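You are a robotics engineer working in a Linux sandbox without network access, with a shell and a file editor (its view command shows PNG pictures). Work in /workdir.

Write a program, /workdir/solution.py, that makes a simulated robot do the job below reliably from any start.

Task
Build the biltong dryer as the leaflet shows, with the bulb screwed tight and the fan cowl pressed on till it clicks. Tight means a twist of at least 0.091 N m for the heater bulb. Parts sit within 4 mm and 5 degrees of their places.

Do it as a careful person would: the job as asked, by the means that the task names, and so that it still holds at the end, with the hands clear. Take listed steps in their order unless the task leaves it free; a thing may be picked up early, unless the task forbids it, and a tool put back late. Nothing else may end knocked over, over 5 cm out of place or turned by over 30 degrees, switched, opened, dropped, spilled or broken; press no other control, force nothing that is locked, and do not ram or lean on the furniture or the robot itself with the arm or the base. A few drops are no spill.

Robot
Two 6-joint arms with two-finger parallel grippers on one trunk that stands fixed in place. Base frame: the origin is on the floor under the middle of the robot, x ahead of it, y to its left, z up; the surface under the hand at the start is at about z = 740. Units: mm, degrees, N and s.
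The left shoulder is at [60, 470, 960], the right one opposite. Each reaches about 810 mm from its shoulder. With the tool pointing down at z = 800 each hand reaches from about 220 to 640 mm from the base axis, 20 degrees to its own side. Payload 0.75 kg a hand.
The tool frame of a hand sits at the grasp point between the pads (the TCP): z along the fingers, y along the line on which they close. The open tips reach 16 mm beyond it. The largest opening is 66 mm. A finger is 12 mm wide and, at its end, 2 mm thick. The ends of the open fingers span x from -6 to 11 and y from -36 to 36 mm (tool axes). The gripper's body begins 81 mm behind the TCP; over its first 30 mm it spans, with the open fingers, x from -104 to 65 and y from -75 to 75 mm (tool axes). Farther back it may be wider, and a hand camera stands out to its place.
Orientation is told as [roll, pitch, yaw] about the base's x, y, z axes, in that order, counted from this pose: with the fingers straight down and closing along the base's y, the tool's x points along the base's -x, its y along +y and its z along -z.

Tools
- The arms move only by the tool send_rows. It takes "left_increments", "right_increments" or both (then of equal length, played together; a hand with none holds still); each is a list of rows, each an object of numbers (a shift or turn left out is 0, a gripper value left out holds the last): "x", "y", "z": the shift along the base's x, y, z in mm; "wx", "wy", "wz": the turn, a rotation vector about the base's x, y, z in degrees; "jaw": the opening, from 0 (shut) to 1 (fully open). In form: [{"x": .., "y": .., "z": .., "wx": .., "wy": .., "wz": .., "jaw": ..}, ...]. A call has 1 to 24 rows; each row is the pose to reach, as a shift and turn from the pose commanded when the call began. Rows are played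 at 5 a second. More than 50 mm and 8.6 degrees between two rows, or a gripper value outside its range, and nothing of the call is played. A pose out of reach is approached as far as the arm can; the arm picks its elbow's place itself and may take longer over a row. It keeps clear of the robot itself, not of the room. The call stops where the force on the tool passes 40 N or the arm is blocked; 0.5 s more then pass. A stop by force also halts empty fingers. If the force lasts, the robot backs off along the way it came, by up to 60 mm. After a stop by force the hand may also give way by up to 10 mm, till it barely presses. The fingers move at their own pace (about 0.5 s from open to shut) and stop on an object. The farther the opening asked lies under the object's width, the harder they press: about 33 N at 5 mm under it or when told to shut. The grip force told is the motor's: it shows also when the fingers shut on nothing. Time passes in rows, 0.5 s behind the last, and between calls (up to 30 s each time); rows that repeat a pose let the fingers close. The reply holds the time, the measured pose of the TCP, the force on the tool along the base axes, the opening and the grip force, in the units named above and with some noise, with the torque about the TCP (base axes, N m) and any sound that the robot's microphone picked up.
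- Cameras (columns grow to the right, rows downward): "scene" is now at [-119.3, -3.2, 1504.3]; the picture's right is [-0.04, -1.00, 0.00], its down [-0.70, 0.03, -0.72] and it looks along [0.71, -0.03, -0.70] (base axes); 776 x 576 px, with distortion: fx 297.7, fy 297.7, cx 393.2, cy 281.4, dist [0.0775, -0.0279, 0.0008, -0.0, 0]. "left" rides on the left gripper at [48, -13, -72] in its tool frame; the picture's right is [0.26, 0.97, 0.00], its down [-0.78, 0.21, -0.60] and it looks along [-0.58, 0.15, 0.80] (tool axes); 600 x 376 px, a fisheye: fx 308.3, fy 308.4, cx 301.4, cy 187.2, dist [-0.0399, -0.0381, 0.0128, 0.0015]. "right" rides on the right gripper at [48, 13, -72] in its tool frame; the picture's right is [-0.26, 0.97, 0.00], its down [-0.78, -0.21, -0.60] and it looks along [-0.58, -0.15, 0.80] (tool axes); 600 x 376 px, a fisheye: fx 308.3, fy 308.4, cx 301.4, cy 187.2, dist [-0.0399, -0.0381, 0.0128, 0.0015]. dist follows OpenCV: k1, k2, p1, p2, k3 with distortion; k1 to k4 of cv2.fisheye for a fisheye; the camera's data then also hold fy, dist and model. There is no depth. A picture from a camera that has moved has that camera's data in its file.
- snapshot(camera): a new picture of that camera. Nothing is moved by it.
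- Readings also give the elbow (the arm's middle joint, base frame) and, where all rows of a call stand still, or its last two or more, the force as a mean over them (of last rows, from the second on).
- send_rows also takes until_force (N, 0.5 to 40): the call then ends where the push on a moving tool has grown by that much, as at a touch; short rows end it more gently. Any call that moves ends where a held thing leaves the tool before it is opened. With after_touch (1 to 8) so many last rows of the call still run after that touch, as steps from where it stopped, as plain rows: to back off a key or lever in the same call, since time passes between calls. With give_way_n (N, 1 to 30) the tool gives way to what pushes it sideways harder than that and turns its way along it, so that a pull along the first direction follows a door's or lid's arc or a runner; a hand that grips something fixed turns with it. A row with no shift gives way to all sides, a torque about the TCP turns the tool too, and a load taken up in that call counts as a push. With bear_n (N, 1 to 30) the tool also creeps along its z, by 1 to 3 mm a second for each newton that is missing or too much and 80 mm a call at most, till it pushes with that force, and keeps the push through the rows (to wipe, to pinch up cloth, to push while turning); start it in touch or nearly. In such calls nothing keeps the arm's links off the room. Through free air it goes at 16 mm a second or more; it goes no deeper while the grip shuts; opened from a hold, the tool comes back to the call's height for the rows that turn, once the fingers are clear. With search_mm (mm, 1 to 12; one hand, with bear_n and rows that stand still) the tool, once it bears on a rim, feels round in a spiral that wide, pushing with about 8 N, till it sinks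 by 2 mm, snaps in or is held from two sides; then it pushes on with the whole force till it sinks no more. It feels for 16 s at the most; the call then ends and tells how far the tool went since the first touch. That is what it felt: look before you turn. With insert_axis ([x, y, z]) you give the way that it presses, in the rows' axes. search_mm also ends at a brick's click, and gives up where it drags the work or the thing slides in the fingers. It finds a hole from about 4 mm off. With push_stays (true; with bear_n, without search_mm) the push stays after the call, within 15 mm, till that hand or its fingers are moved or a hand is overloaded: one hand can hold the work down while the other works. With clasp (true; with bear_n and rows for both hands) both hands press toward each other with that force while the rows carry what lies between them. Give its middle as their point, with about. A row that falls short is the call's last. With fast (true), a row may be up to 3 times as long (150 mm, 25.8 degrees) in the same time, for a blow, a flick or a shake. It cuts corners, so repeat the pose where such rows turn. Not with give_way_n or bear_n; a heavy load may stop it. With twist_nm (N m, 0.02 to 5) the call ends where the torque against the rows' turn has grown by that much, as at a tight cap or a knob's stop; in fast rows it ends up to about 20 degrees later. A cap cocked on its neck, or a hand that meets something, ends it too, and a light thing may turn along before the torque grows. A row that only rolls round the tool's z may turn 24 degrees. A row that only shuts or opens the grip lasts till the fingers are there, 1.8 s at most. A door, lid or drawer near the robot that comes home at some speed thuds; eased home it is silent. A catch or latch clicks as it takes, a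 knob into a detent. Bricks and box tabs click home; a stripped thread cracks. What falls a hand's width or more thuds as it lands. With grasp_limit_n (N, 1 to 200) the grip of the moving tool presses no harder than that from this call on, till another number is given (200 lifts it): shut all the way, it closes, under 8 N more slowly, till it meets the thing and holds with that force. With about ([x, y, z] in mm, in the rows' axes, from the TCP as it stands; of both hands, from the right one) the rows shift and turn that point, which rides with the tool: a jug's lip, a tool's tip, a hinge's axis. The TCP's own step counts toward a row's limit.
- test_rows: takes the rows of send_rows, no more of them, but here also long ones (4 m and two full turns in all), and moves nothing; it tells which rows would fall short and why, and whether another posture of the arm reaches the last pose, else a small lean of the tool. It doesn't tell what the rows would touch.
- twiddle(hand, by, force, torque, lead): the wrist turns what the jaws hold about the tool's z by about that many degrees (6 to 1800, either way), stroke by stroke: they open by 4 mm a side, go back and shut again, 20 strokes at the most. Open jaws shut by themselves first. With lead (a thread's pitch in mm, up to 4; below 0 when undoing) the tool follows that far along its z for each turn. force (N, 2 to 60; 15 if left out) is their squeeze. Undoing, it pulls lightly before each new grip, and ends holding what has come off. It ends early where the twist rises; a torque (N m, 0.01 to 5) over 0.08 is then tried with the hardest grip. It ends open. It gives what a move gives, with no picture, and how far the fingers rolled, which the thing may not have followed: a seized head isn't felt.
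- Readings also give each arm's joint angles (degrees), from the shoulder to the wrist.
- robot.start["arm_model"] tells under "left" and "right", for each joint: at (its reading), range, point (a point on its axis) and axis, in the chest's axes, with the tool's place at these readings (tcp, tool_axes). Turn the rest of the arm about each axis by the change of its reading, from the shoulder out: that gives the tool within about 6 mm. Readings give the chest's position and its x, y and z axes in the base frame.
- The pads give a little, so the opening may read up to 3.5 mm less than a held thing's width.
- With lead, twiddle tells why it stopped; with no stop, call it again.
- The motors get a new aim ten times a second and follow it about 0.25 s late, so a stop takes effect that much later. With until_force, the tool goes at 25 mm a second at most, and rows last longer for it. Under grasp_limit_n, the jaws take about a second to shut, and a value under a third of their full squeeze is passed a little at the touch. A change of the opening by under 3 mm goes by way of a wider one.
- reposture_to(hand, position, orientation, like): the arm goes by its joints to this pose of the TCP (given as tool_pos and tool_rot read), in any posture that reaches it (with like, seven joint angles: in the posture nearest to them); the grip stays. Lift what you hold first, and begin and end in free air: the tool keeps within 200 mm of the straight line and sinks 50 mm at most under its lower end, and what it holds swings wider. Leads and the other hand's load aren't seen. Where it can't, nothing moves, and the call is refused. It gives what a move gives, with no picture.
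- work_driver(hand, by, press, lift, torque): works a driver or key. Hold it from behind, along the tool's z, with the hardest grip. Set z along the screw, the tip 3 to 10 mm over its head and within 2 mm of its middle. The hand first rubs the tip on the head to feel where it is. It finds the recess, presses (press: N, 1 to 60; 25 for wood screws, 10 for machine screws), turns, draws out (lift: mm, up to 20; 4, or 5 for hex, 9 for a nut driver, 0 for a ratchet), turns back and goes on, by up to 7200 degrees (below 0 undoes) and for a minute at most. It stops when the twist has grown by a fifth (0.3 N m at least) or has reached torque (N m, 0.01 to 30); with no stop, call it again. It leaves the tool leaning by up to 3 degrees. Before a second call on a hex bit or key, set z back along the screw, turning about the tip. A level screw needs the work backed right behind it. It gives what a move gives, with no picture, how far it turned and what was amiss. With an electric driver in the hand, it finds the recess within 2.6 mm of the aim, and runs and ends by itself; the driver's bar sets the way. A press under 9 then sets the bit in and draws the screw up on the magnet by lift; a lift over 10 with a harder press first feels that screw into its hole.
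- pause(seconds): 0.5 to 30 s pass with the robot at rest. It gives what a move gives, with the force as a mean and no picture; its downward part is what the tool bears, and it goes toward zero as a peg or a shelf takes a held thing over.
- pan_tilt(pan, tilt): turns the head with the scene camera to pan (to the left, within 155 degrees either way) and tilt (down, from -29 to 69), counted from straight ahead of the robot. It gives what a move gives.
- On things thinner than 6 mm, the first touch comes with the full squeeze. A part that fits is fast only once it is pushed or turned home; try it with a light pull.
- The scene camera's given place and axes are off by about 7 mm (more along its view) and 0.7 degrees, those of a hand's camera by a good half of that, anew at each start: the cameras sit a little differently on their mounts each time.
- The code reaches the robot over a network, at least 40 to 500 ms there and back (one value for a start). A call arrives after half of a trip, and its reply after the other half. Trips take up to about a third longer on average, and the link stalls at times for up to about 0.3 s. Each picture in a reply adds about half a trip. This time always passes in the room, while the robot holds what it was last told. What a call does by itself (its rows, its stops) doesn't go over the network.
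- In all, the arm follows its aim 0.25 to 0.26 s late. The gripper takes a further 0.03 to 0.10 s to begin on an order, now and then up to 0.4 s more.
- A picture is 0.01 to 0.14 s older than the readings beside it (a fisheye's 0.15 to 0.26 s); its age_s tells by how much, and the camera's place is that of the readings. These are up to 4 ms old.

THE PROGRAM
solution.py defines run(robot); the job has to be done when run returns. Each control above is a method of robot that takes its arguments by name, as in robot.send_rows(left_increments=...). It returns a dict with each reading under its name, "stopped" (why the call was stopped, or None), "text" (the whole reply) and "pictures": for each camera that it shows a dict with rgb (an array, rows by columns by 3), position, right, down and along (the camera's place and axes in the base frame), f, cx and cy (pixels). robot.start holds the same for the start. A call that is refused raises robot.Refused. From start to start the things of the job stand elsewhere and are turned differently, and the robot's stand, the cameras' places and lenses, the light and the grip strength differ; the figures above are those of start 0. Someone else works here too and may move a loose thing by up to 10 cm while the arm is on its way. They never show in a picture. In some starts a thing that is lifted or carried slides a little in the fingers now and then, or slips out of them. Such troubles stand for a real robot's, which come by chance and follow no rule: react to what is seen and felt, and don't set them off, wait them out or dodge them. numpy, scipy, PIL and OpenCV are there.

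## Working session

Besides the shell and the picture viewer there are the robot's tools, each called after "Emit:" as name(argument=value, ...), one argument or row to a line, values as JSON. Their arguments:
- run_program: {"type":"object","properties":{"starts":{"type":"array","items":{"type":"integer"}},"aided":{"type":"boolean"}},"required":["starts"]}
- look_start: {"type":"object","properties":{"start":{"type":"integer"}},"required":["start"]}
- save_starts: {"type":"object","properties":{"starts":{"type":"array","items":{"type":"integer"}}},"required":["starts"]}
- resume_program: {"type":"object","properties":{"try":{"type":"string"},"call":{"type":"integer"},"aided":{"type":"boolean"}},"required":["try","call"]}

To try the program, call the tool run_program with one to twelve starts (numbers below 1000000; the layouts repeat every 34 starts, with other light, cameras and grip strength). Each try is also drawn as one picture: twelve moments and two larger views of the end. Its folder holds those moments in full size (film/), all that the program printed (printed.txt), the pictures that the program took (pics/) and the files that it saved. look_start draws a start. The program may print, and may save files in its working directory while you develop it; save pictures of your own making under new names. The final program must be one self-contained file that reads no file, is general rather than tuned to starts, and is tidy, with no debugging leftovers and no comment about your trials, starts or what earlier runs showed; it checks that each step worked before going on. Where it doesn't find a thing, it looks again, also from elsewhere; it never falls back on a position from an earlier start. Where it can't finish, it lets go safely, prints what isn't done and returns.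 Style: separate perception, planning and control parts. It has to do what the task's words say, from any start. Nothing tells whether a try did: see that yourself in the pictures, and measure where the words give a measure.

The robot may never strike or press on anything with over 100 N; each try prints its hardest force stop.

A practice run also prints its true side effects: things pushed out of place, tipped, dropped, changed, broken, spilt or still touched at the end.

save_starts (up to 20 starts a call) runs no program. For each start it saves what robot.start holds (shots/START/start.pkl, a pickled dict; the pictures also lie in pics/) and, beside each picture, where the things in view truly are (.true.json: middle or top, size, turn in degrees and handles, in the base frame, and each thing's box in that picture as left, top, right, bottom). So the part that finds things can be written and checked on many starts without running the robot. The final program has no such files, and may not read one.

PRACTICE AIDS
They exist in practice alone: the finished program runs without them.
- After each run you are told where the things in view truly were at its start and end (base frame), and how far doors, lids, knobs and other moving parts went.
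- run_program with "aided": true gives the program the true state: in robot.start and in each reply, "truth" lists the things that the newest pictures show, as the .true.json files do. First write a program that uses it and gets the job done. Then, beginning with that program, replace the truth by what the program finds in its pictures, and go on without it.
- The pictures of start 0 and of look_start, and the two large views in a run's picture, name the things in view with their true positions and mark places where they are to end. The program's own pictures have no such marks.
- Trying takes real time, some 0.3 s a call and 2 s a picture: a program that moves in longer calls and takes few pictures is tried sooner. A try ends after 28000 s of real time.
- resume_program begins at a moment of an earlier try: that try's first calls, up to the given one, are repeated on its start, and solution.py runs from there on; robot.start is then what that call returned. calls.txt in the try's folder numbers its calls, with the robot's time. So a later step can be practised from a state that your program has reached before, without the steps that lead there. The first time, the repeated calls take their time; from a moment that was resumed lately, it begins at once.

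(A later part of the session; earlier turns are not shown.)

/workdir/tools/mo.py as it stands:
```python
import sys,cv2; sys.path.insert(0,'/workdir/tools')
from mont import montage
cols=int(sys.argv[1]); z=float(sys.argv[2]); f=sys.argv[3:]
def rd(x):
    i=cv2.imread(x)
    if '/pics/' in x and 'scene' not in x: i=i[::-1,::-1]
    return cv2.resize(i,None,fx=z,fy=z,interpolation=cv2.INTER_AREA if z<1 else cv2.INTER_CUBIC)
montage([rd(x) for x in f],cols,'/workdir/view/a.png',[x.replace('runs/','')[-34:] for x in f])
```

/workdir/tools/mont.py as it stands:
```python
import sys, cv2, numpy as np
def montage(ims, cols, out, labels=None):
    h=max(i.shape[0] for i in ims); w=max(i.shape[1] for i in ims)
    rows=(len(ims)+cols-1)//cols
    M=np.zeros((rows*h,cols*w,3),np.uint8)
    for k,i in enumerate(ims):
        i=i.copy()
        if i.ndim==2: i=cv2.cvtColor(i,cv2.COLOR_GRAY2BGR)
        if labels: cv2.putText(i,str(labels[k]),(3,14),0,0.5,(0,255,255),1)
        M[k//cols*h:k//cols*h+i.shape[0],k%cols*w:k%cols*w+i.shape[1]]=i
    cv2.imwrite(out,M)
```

Emit:
resume_program(
  try="009_start6",
  call=42,
  aided=true,
)

```text
start 6: the program ran to its end; ended at 428 s after 111 calls; force stops 1, the hardest at 40 N; side effects: none; picture: runs/024_start6/film.png
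truly, at the start (base frame, mm): dryer base middle [433.0, 130.0, 765.0], turned -89.0 degrees; corner post middle [564.0, -95.0, 845.0], turned -78.0 degrees; corner post middle [577.0, -154.0, 845.0], turned -78.0 degrees; corner post middle [590.0, -213.0, 845.0], turned -78.0 degrees; corner post middle [602.0, -271.0, 845.0], turned -78.0 degrees; notched pane middle [528.0, 417.0, 837.0], turned -83.0 degrees; mesh panel middle [448.0, 407.0, 837.0], turned -83.0 degrees; notched pane middle [567.0, 422.0, 837.0], turned -83.0 degrees; mesh panel middle [488.0, 412.0, 837.0], turned -83.0 degrees; hanging rod middle [306.0, -278.0, 745.0], turned 69.0 degrees; hanging rod middle [256.0, -73.0, 763.0], turned 125.0 degrees; hanging rod middle [596.0, 137.0, 745.0], turned -157.0 degrees; bulb shield middle [507.0, -434.0, 773.0], turned 170.0 degrees; drip dish middle [252.0, -85.0, 749.0], turned -12.0 degrees; drip dish middle [292.0, -195.0, 749.0], turned 0.0 degrees; dryer lid middle [321.0, 422.0, 754.0], turned -87.0 degrees
truly, at the end (base frame, mm): dryer base middle [433.0, 130.0, 765.0], turned -89.0 degrees; corner post middle [564.0, -95.0, 845.0], turned -78.0 degrees; corner post middle [577.0, -154.0, 845.0], turned -78.0 degrees; corner post middle [590.0, -213.0, 845.0], turned -78.0 degrees; corner post middle [602.0, -271.0, 845.0], turned -78.0 degrees; notched pane middle [530.0, 417.0, 837.0], turned -83.0 degrees; mesh panel middle [450.0, 407.0, 837.0], turned -83.0 degrees; notched pane middle [566.0, 422.0, 837.0], turned -83.0 degrees; mesh panel middle [490.0, 412.0, 837.0], turned -83.0 degrees; hanging rod middle [306.0, -278.0, 745.0], turned 69.0 degrees; hanging rod middle [256.0, -73.0, 763.0], turned 125.0 degrees; hanging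 rod middle [596.0, 137.0, 745.0], turned -157.0 degrees; bulb shield middle [507.0, -434.0, 773.0], turned 170.0 degrees; drip dish middle [252.0, -85.0, 749.0], turned -12.0 degrees; drip dish middle [292.0, -195.0, 749.0], turned 0.0 degrees; dryer lid middle [328.0, 418.0, 754.0], turned -87.0 degrees
```

```bash
cd /workdir; grep -v snapshot runs/024_start6/log.txt | grep -v "send . 3 " | cut -c1-200 | tr -s ' '; python tools/mo.py 4 0.42 $(ls -tr runs/024_start6/o_*png)
```

```text
platform [-112. 0. 767.5] yaw 0.0 lean 0.0 []
base [433.8 132. 763.9] yaw 91.5 lean 0.0 [0.76 0.93]
lid [320.1 423.8 754. ] yaw 92.8 lean 0.1 [0.78 0.73]
leaflet [ 778.8 -300.7 871.5] yaw -92.4 lean 0.0 [0.6 0.87]
post stand [ 585.1 -180.3 756. ] yaw 102.4 lean 0.1 [0.4 0.76]
post [ 604.2 -268.2 844.9] yaw 102.4 lean 0.1 []
post [ 591.3 -209.6 844.9] yaw 102.4 lean 0.1 []
post [ 578.4 -151. 844.9] yaw 102.4 lean 0.1 []
post [565.5 -92.4 844.8] yaw 102.4 lean 0.1 []
panel rack [507.2 417.7 764. ] yaw -82.6 lean 0.0 [0.8 0.88]
mesh panel [447.7 410. 836.1] yaw -82.6 lean 0.0 []
mesh panel [487.4 415.1 836.1] yaw -82.6 lean 0.0 []
notched pane [527. 420.3 836.2] yaw -82.6 lean 0.0 []
notched pane [566.7 425.4 836.2] yaw -82.6 lean 0.0 []
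tray [ 406.5 -150.1 750.6] yaw -89.8 lean 0.0 [0.93 0.83]
cowl [250.8 39.9 755.2] yaw 10.0 lean 0.4 [0.64 0.92]
dish [ 293.3 -193.5 748.8] yaw 0.1 lean 1.0 [0.78 0.85]
dish [252.8 -83.3 749.2] yaw 167.7 lean 1.1 [0.49 0.64]
shield [ 509.3 -432.2 772.3] yaw -0.2 lean 0.7 [0.83 0.95]
fan [ 479.5 -329. 750.5] yaw 0.3 lean 2.0 [0.66 0.71]
bulb [ 388.9 -425.1 766.5] yaw -0.3 lean 0.6 [0.78 0.98]
rod [257.5 -71.2 761.6] yaw 125.3 lean 1.1 [0.88 0.96]
rod [597.1 140.6 744.7] yaw 22.8 lean 3.7 [0.85 0.94]
rod [ 307. -276.3 745.1] yaw 69.5 lean 8.3 [0.84 0.92]
TAKE lid [320.1 423.8 754. ] yaw 92.8 lean 0.1 [0.78 0.73] left cost 0.9774764059391196 tilt 0.0
#43 send l 19 cpu0.2 t136.4 [320.9, 418.1, 810.7] F [-3.6, 1.6, -3.2] gap 66.3 
 measure lid q 0.97 n 248 [-0.37 -0.6 0.2 -0.02 0.04 -0.08] sd [0.05 0.04 0.07 0.04 0.04 0.08]
#45 send l 10 cpu0.1 t140.3 [321.5, 419.1, 775.3] F [-2.4, 1.9, -3.0] gap 66.3 
 settle from [ 0.01 -0.33 -0.06 -0.17 -0.04 0.09]
 settled [ 0.01 -0.33 -0.06 -0.17 -0.04 0.09]
 hold vs plan [-0.24 -0.17 0.16 -0.13 -0.08 -0.18]
#47 send l 13 cpu0.0 t145.7 [325.4, 418.1, 808.7] F [4.1, -0.8, -0.8] gap 49.6 
 measure lid q 0.81 n 257 [ 0.45 0.02 -0.17 -0.15 0.01 -0.1 ] sd [0.04 0.04 0.06 0.07 0.07 0.09]
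#49 send l 21 cpu0.1 t151.8 [329.3, 416.7, 933.7] F [4.2, -0.5, 1.0] gap 49.6 
[ 45.71 -5.74 111.84 30.16 35.38 -133.05]
#50 send l 21 cpu0.0 t157.2 [334.8, 105.7, 1049.5] F [8.4, -7.5, 0.3] gap 49.6 
#51 send r 13 cpu0.6 t161.4 [362.7, -179.0, 1059.3] F [-11.0, -7.1, -4.4] gap 65.9 
#52 send r 13 cpu0.0 t165.0 [343.5, 4.1, 1041.6] F [7.3, 7.0, 0.9] gap 65.9 
#54 send r 13 cpu0.1 t169.5 [350.9, -311.9, 1059.6] F [12.5, 5.2, 2.6] gap 65.9 
#55 send r 12 cpu0.0 t173.0 [298.8, -444.5, 1074.8] F [-3.7, -2.0, -10.1] gap 65.9 
#56 send l 15 cpu0.0 t177.2 [339.3, 397.4, 940.9] F [12.5, -3.1, -3.0] gap 49.6 
#57 send l 14 cpu0.0 t181.0 [325.2, 418.9, 808.4] F [1.0, 1.0, -8.8] gap 49.6 
#58 send l 6 cpu0.0 t183.2 [320.6, 419.6, 804.6] F [-2.5, -0.3, -5.4] gap 49.6 
 measure lid q 0.85 n 275 [ 0.25 -0.01 -0.17 -0.44 5.14 -0.04] sd [0.05 0.04 0.06 0.06 0.05 0.08]
#60 send l 9 cpu0.1 t186.8 [321.4, 419.4, 781.1] F [1.4, -0.3, -0.9] gap 49.6 
 settle from [-0.58 -0.2 -0.91 -0.08 0.09 0.05]
 settled [-0.3 -0.28 -0.61 -0.09 0.29 -0.15]
#62 send l 11 cpu0.0 t191.7 [322.3, 419.2, 775.2] F [-6.5, 2.4, 3.5] gap 49.6 
 down [-1.61 0.31 0.02 0.24 0.39 -0.04]
#64 send l 10 cpu0.0 t196.9 [323.3, 418.3, 811.5] F [4.0, 0.6, -2.3] gap 56.6 
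 measure lid q 0.97 n 244 [ 0.01 -1.74 0.16 -0.02 0.03 0.19] sd [0.05 0.04 0.07 0.04 0.04 0.08]
CHECKPOINT 66 
RELAY [270. 140. 740.]
TAKE fan [ 479.5 -329. 750.5] yaw 0.3 lean 2.0 [0.66 0.71] right cost 0.5017273621932916 tilt 29.999999999999993
#67 send l 19 cpu0.8 t205.6 [300.3, 436.3, 1078.8] F [4.5, 1.3, 4.9] gap 65.5 
#68 send r 23 cpu0.0 t211.3 [479.2, -304.7, 803.0] F [-6.3, -4.3, -2.0] gap 65.9 
 measure fan q 0.83 n 150 [ 0.47 -0.9 0.05 0.01 0. 0.3 ] sd [0.06 0.06 0.1 0.05 0.05 0.26]
#70 send r 10 cpu0.1 t215.2 [479.8, -326.5, 769.7] F [-9.2, -6.3, -0.4] gap 51.7 
 settle from [ 0.17 1.54 -0.09 0.21 0.06 0.14]
 settled [-0.23 0.74 -1.18 0.21 0.06 0.04]
 hold vs plan [-0.84 0.5 0.77 -0.13 -0.01 -0.06]
#74 send r 9 cpu0.0 t223.4 [479.7, -325.9, 800.4] F [0.4, 0.4, -2.2] gap 39.2 
 measure fan q 0.83 n 126 [ 0.95 -0.11 -2.73 -1.15 -1.43 -1.16] sd [0.1 0.07 0.16 0.54 0.76 0.33]
#76 send r 20 cpu0.6 t229.8 [330.7, -138.9, 907.4] F [-12.5, -11.9, -0.9] gap 39.2 
#77 send r 19 cpu0.0 t234.6 [271.1, 131.9, 799.6] F [-2.8, -4.8, -1.7] gap 39.2 
 measure fan q 0.94 n 124 [ 1.01 0.07 -3.28 -0.67 -0.91 -0.91] sd [0.09 0.06 0.14 0.49 0.72 0.31]
#79 send r 9 cpu0.1 t238.2 [271.0, 129.9, 772.1] F [-7.1, -13.4, -2.0] gap 39.2 
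 settle from [-0.44 -0.63 0.08 -0.2 -0.01 -0. ]
 settled [ 0.15 0.14 0.5 -0.06 -0.15 -0.1 ]
#84 send r 7 cpu0.0 t247.6 [270.8, 130.7, 764.7] F [0.8, 1.9, -3.4] gap 39.2 
 down [-0.32 -1.39 2.5 -0.12 0.11 -0.14]
#86 send r 10 cpu0.0 t253.7 [276.2, 112.6, 796.2] F [-2.5, -3.3, -1.7] gap 45.0 
 measure fan q 0.91 n 150 [-1.23 -0.27 -0.07 -0. 0. 0.34] sd [0.05 0.05 0.09 0.05 0.05 0.22]
TAKE fan [271.1 140.6 752.1] yaw -164.7 lean 0.0 [0.66 0.71] left cost 2.7504537208363753 tilt 10.000000000000012
#89 send r 16 cpu0.2 t260.6 [411.1, -225.8, 1007.5] F [14.0, 9.1, 1.3] gap 66.1 
#90 send r 16 cpu0.0 t264.9 [298.9, -444.9, 1075.3] F [-1.2, 0.5, -6.0] gap 66.1 
#91 send l 23 cpu0.0 t270.5 [274.2, 126.3, 807.9] F [-3.0, 3.9, -2.9] gap 65.5 
 measure fan q 0.90 n 150 [ 0.8 -1.28 -0.08 0.01 -0. -0.15] sd [0.05 0.06 0.09 0.05 0.05 0.24]
#93 send l 10 cpu0.1 t274.4 [270.3, 136.0, 770.5] F [3.8, -5.0, -2.2] gap 52.6 
 settle from [-0.32 -1.01 0.47 -0.2 0.02 -0.19]
 settled [ 0.07 0.39 0.17 -0.1 0.04 0.11]
 hold vs plan [ 0.61 0.02 0.03 0.08 0.01 -0.1 ]
#96 send l 9 cpu0.0 t280.7 [270.8, 131.9, 803.4] F [4.6, -6.5, -1.1] gap 38.9 
 measure fan q 0.82 n 127 [-0.18 -0.08 0.35 0.09 1.33 -0.14] sd [0.12 0.06 0.17 0.53 0.27 0.28]
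#98 send l 21 cpu0.2 t287.0 [321.5, 416.7, 817.7] F [-2.9, -0.8, -3.0] gap 38.9 
 measure fan q 0.70 n 128 [-1.18 0.29 1.82 -1.52 -4.61 0.33] sd [0.14 0.07 0.26 0.66 0.3 0.29]
 measure base q 0.87 n 26 [-1.89 -0.45 0.01 0. -0. 0.05] sd [0.44 0.55 0.1 0.05 0.05 0.35]
#100 send l 7 cpu0.1 t290.3 [322.3, 415.0, 805.2] F [-7.7, 3.0, -0.9] gap 38.9 
 settle from [-0.42 -0.65 -1.48 -0.05 0.13 0.1 ]
 settled [-0.24 0.07 -0.45 0.16 0.04 -0.02]
CHECKPOINT 108 
#109 send l 17 cpu0.0 t307.9 [324.3, 415.6, 791.2] F [-14.1, 6.3, 20.8] gap 38.9 
 down [ 2.87 1.02 4.45 0.02 -1. -0.29]
#111 send l 10 cpu0.0 t314.1 [325.4, 408.5, 828.5] F [4.2, -3.7, -1.8] gap 45.2 
 measure fan q 0.59 n 150 [ 0. -0.97 0.03 0. -0. 6.12] sd [0.06 0.08 0.1 0.05 0.05 0.29]
CHECKPOINT 113 
TAKE cowl [250.8 39.9 755.2] yaw 10.0 lean 0.4 [0.64 0.92] left cost 1.2565303305884594 tilt 10.000000000000012
#114 send l 13 cpu0.3 t321.0 [302.5, 173.1, 845.6] F [-8.0, 9.8, 0.7] gap 66.0 
#115 send l 12 cpu0.0 t324.4 [263.1, 38.3, 815.1] F [1.3, -2.2, -2.2] gap 66.0 
 measure cowl q 0.49 n 150 [ 0.42 0.7 -0.19 -0.01 0.01 0.05] sd [0.07 0.07 0.1 0.05 0.05 0.18]
#117 send l 11 cpu0.1 t328.5 [254.7, 39.6, 768.6] F [-4.8, 7.2, -2.0] gap 66.0 
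 settle from [ 0.7 -0.08 0.62 -0.1 0.01 0.22]
 settled [ 0.7 -0.08 0.62 -0.1 0.01 0.22]
 hold vs plan [ 0.39 0.32 0.35 -0.04 0.02 0.19]
#119 send l 11 cpu0.0 t333.6 [256.9, 36.8, 811.6] F [4.1, -9.0, -1.7] gap 57.3 
 measure cowl q 0.96 n 150 [-0.97 0.11 1.07 0.33 -0.38 -0.02] sd [0.08 0.04 0.07 0.25 0.22 0.11]
#121 send l 14 cpu0.2 t338.4 [303.2, 291.2, 888.6] F [10.0, -8.3, -1.7] gap 57.3 
#122 send l 13 cpu0.0 t342.1 [322.1, 416.0, 831.6] F [0.4, 0.1, -3.8] gap 57.3 
 measure cowl q 0.93 n 150 [-1.3 0.12 1.4 -0.23 -1.51 -0.3 ] sd [0.08 0.04 0.08 0.28 0.25 0.12]
 measure base q 0.90 n 44 [-0.03 0.34 0. -0. -0. -0.17] sd [0.34 0.42 0.1 0.05 0.05 0.27]
#124 send l 21 cpu0.1 t348.1 [324.2, 414.1, 954.4] F [5.5, -0.1, 2.3] gap 57.3 
[ 45.71 -5.74 111.84 30.16 35.38 -133.05]
#125 send l 21 cpu0.0 t353.3 [332.8, 106.5, 1048.2] F [5.0, -6.5, 3.6] gap 57.3 
#126 send r 14 cpu0.6 t357.8 [411.1, -208.9, 1064.9] F [-8.8, -10.6, -4.0] gap 66.1 
#127 send r 14 cpu0.0 t361.6 [274.3, 43.0, 1049.6] F [1.6, 5.9, 0.2] gap 66.1 
#129 send r 15 cpu0.3 t366.6 [404.5, -324.9, 1044.1] F [12.0, 8.2, 1.9] gap 66.1 
#130 send r 14 cpu0.0 t370.5 [297.4, -444.3, 1075.0] F [1.4, 1.2, -1.4] gap 66.1 
#131 send l 15 cpu0.0 t374.7 [331.9, 393.8, 956.0] F [10.4, -4.2, -0.7] gap 57.3 
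#132 send l 14 cpu0.0 t378.6 [321.3, 415.4, 831.7] F [-3.7, 0.8, -2.7] gap 57.3 
#133 send l 8 cpu0.0 t381.2 [321.6, 416.5, 813.8] F [-6.3, 2.4, -3.4] gap 57.3 
 settle from [ 0.64 0.17 -0.77 -0.08 -0.07 0.02]
 settled [-0.43 -0.16 -0.33 0.22 0.13 0.06]
 measure cowl q 0.95 n 150 [-1.43 0.15 1.36 -0.15 -1.39 -0.16] sd [0.09 0.04 0.08 0.29 0.27 0.13]
CHECKPOINT 142 
#143 send l 13 cpu0.1 t398.8 [320.6, 417.4, 799.9] F [-5.5, 3.5, -1.6] gap 57.3 
 down [-1.59 0.55 14.84 0.04 -0.11 0.01]
#144 send l 9 cpu0.0 t401.6 [324.0, 417.2, 796.2] F [-2.4, 3.0, 6.3] gap 57.3 
 down [ 1.98 0.34 11.14 0.13 -0.4 -0.25]
#145 send l 9 cpu0.0 t404.4 [324.2, 418.3, 790.6] F [-3.1, 2.9, 7.1] gap 57.3 
 down [ 2.24 1.36 5.53 0.12 -0.59 -0.1 ]
#146 send l 11 cpu0.0 t407.7 [325.1, 417.4, 788.4] F [-10.1, 2.0, 25.4] gap 57.3 
 down [ 3.38 0.35 3.32 0.02 -1.09 0.01]
#147 send l 14 cpu0.0 t411.6 [326.8, 416.9, 779.0] F [-5.7, 0.9, 25.4] gap 57.2 
 down [ 5.21 -0.28 -6.1 -0. -1.38 -0.06]
#148 send l 14 cpu0.0 t414.6 [326.7, 416.6, 773.7] F [-3.3, 1.2, 5.7] gap 57.2 stopped in row 10 (left hand): the force on the tool passed its limit at 40 N ; CM 
the left arm was stopped: stopped in row 10 (left hand): the force on the tool passed its limit at 40 N (the readings are from after the stop); the commanded pose is now the measured one
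 down [ 5.2 -0.61 -11.4 0.08 -1.57 -0.01]
#149 send l 13 cpu0.0 t418.3 [326.7, 415.9, 788.6] F [4.9, -2.3, -4.1] gap 57.2 
 down [ 4.93 -1.35 3.46 -0.38 -0.99 -0.37]
#151 send l 11 cpu0.0 t424.1 [331.1, 407.3, 836.2] F [5.6, -2.6, -1.1] gap 64.1 
 measure cowl q 0.56 n 150 [-0.95 1.83 0.09 0. -0.01 0.95] sd [0.07 0.07 0.09 0.05 0.05 0.19]
```

View /workdir/view/a.png

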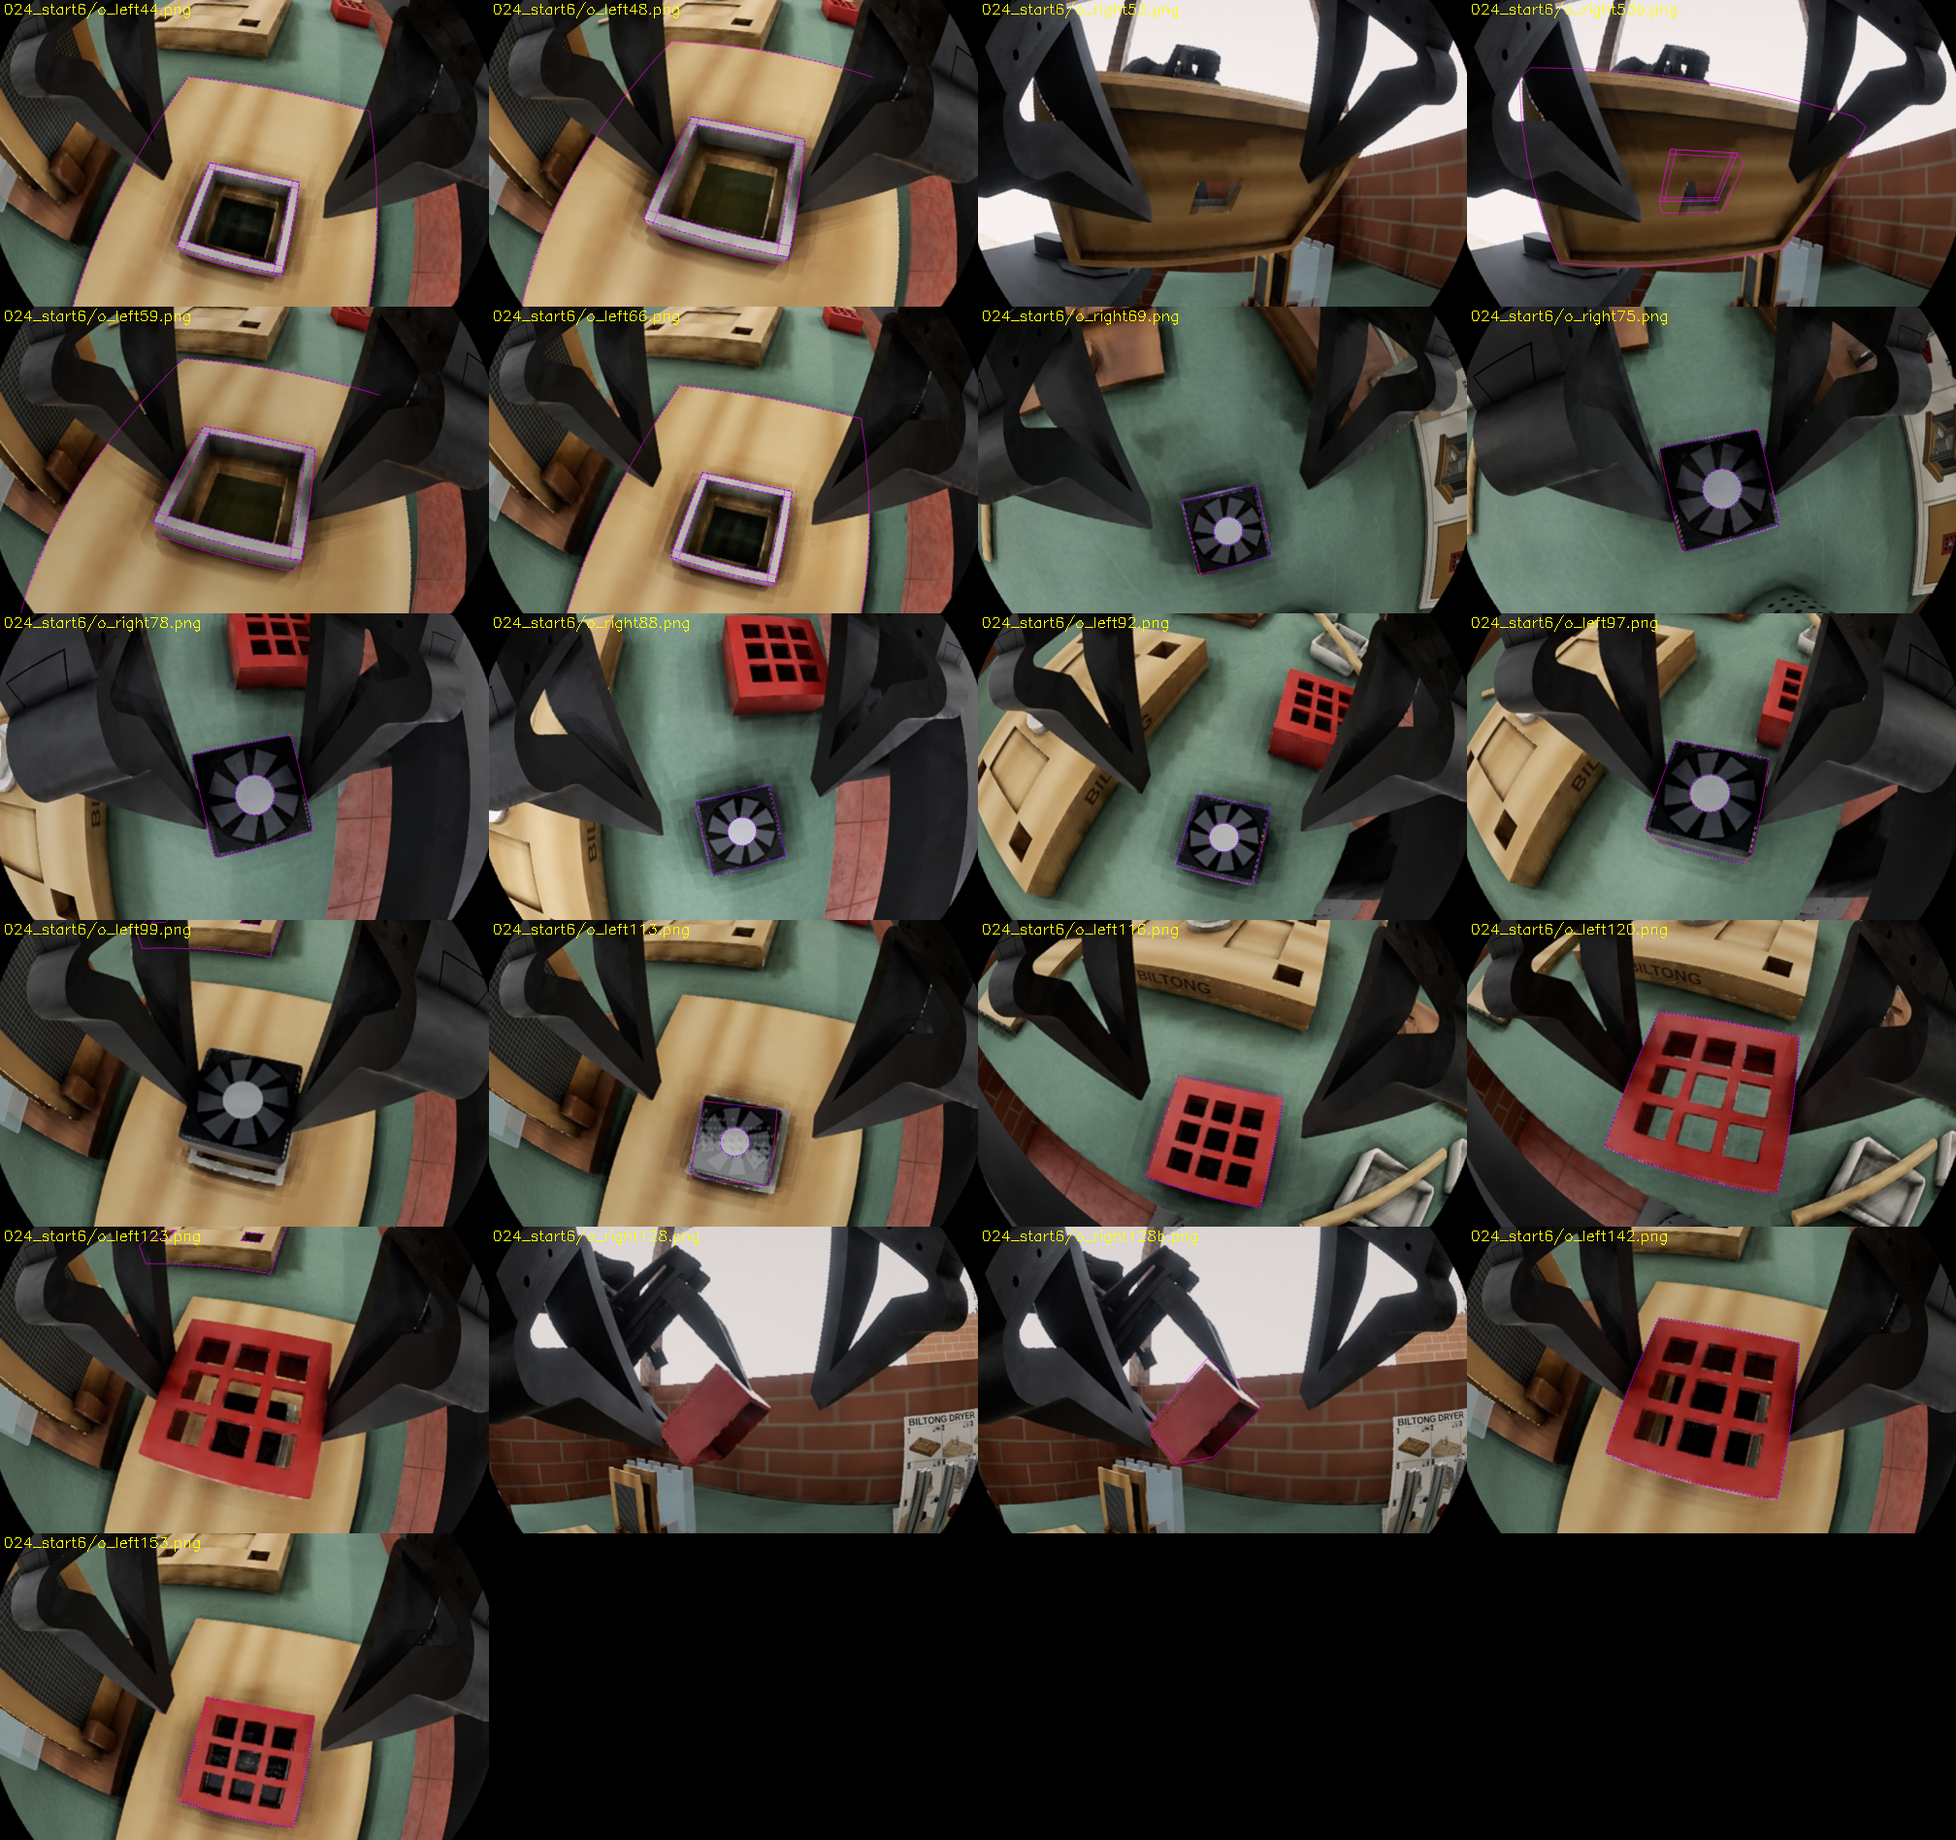

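```bash
cd /workdir && wc -l src/* tools/* && cat src/1_geometry.py src/2_kit.py
```

```text
    214 src/1_geometry.py
    158 src/2_kit.py
    315 src/3_vision.py
    174 src/4_finding.py
    294 src/5_planning.py
    112 src/6_control.py
     77 src/7_job.py
      0 tools/__pycache__
     24 tools/basic.py
      5 tools/build.py
      4 tools/crop.py
     67 tools/dev.py
    115 tools/efit.py
     89 tools/exp.py
     19 tools/fake.py
      2 tools/head.py
     22 tools/jdata.py
    116 tools/kin.py
     80 tools/meas.py
     29 tools/meas0.py
      8 tools/mo.py
     11 tools/mont.py
     44 tools/old_kit.py
     15 tools/replay.py
      7 tools/truth.py
   2001 totalwc: tools/__pycache__: Is a directory
```

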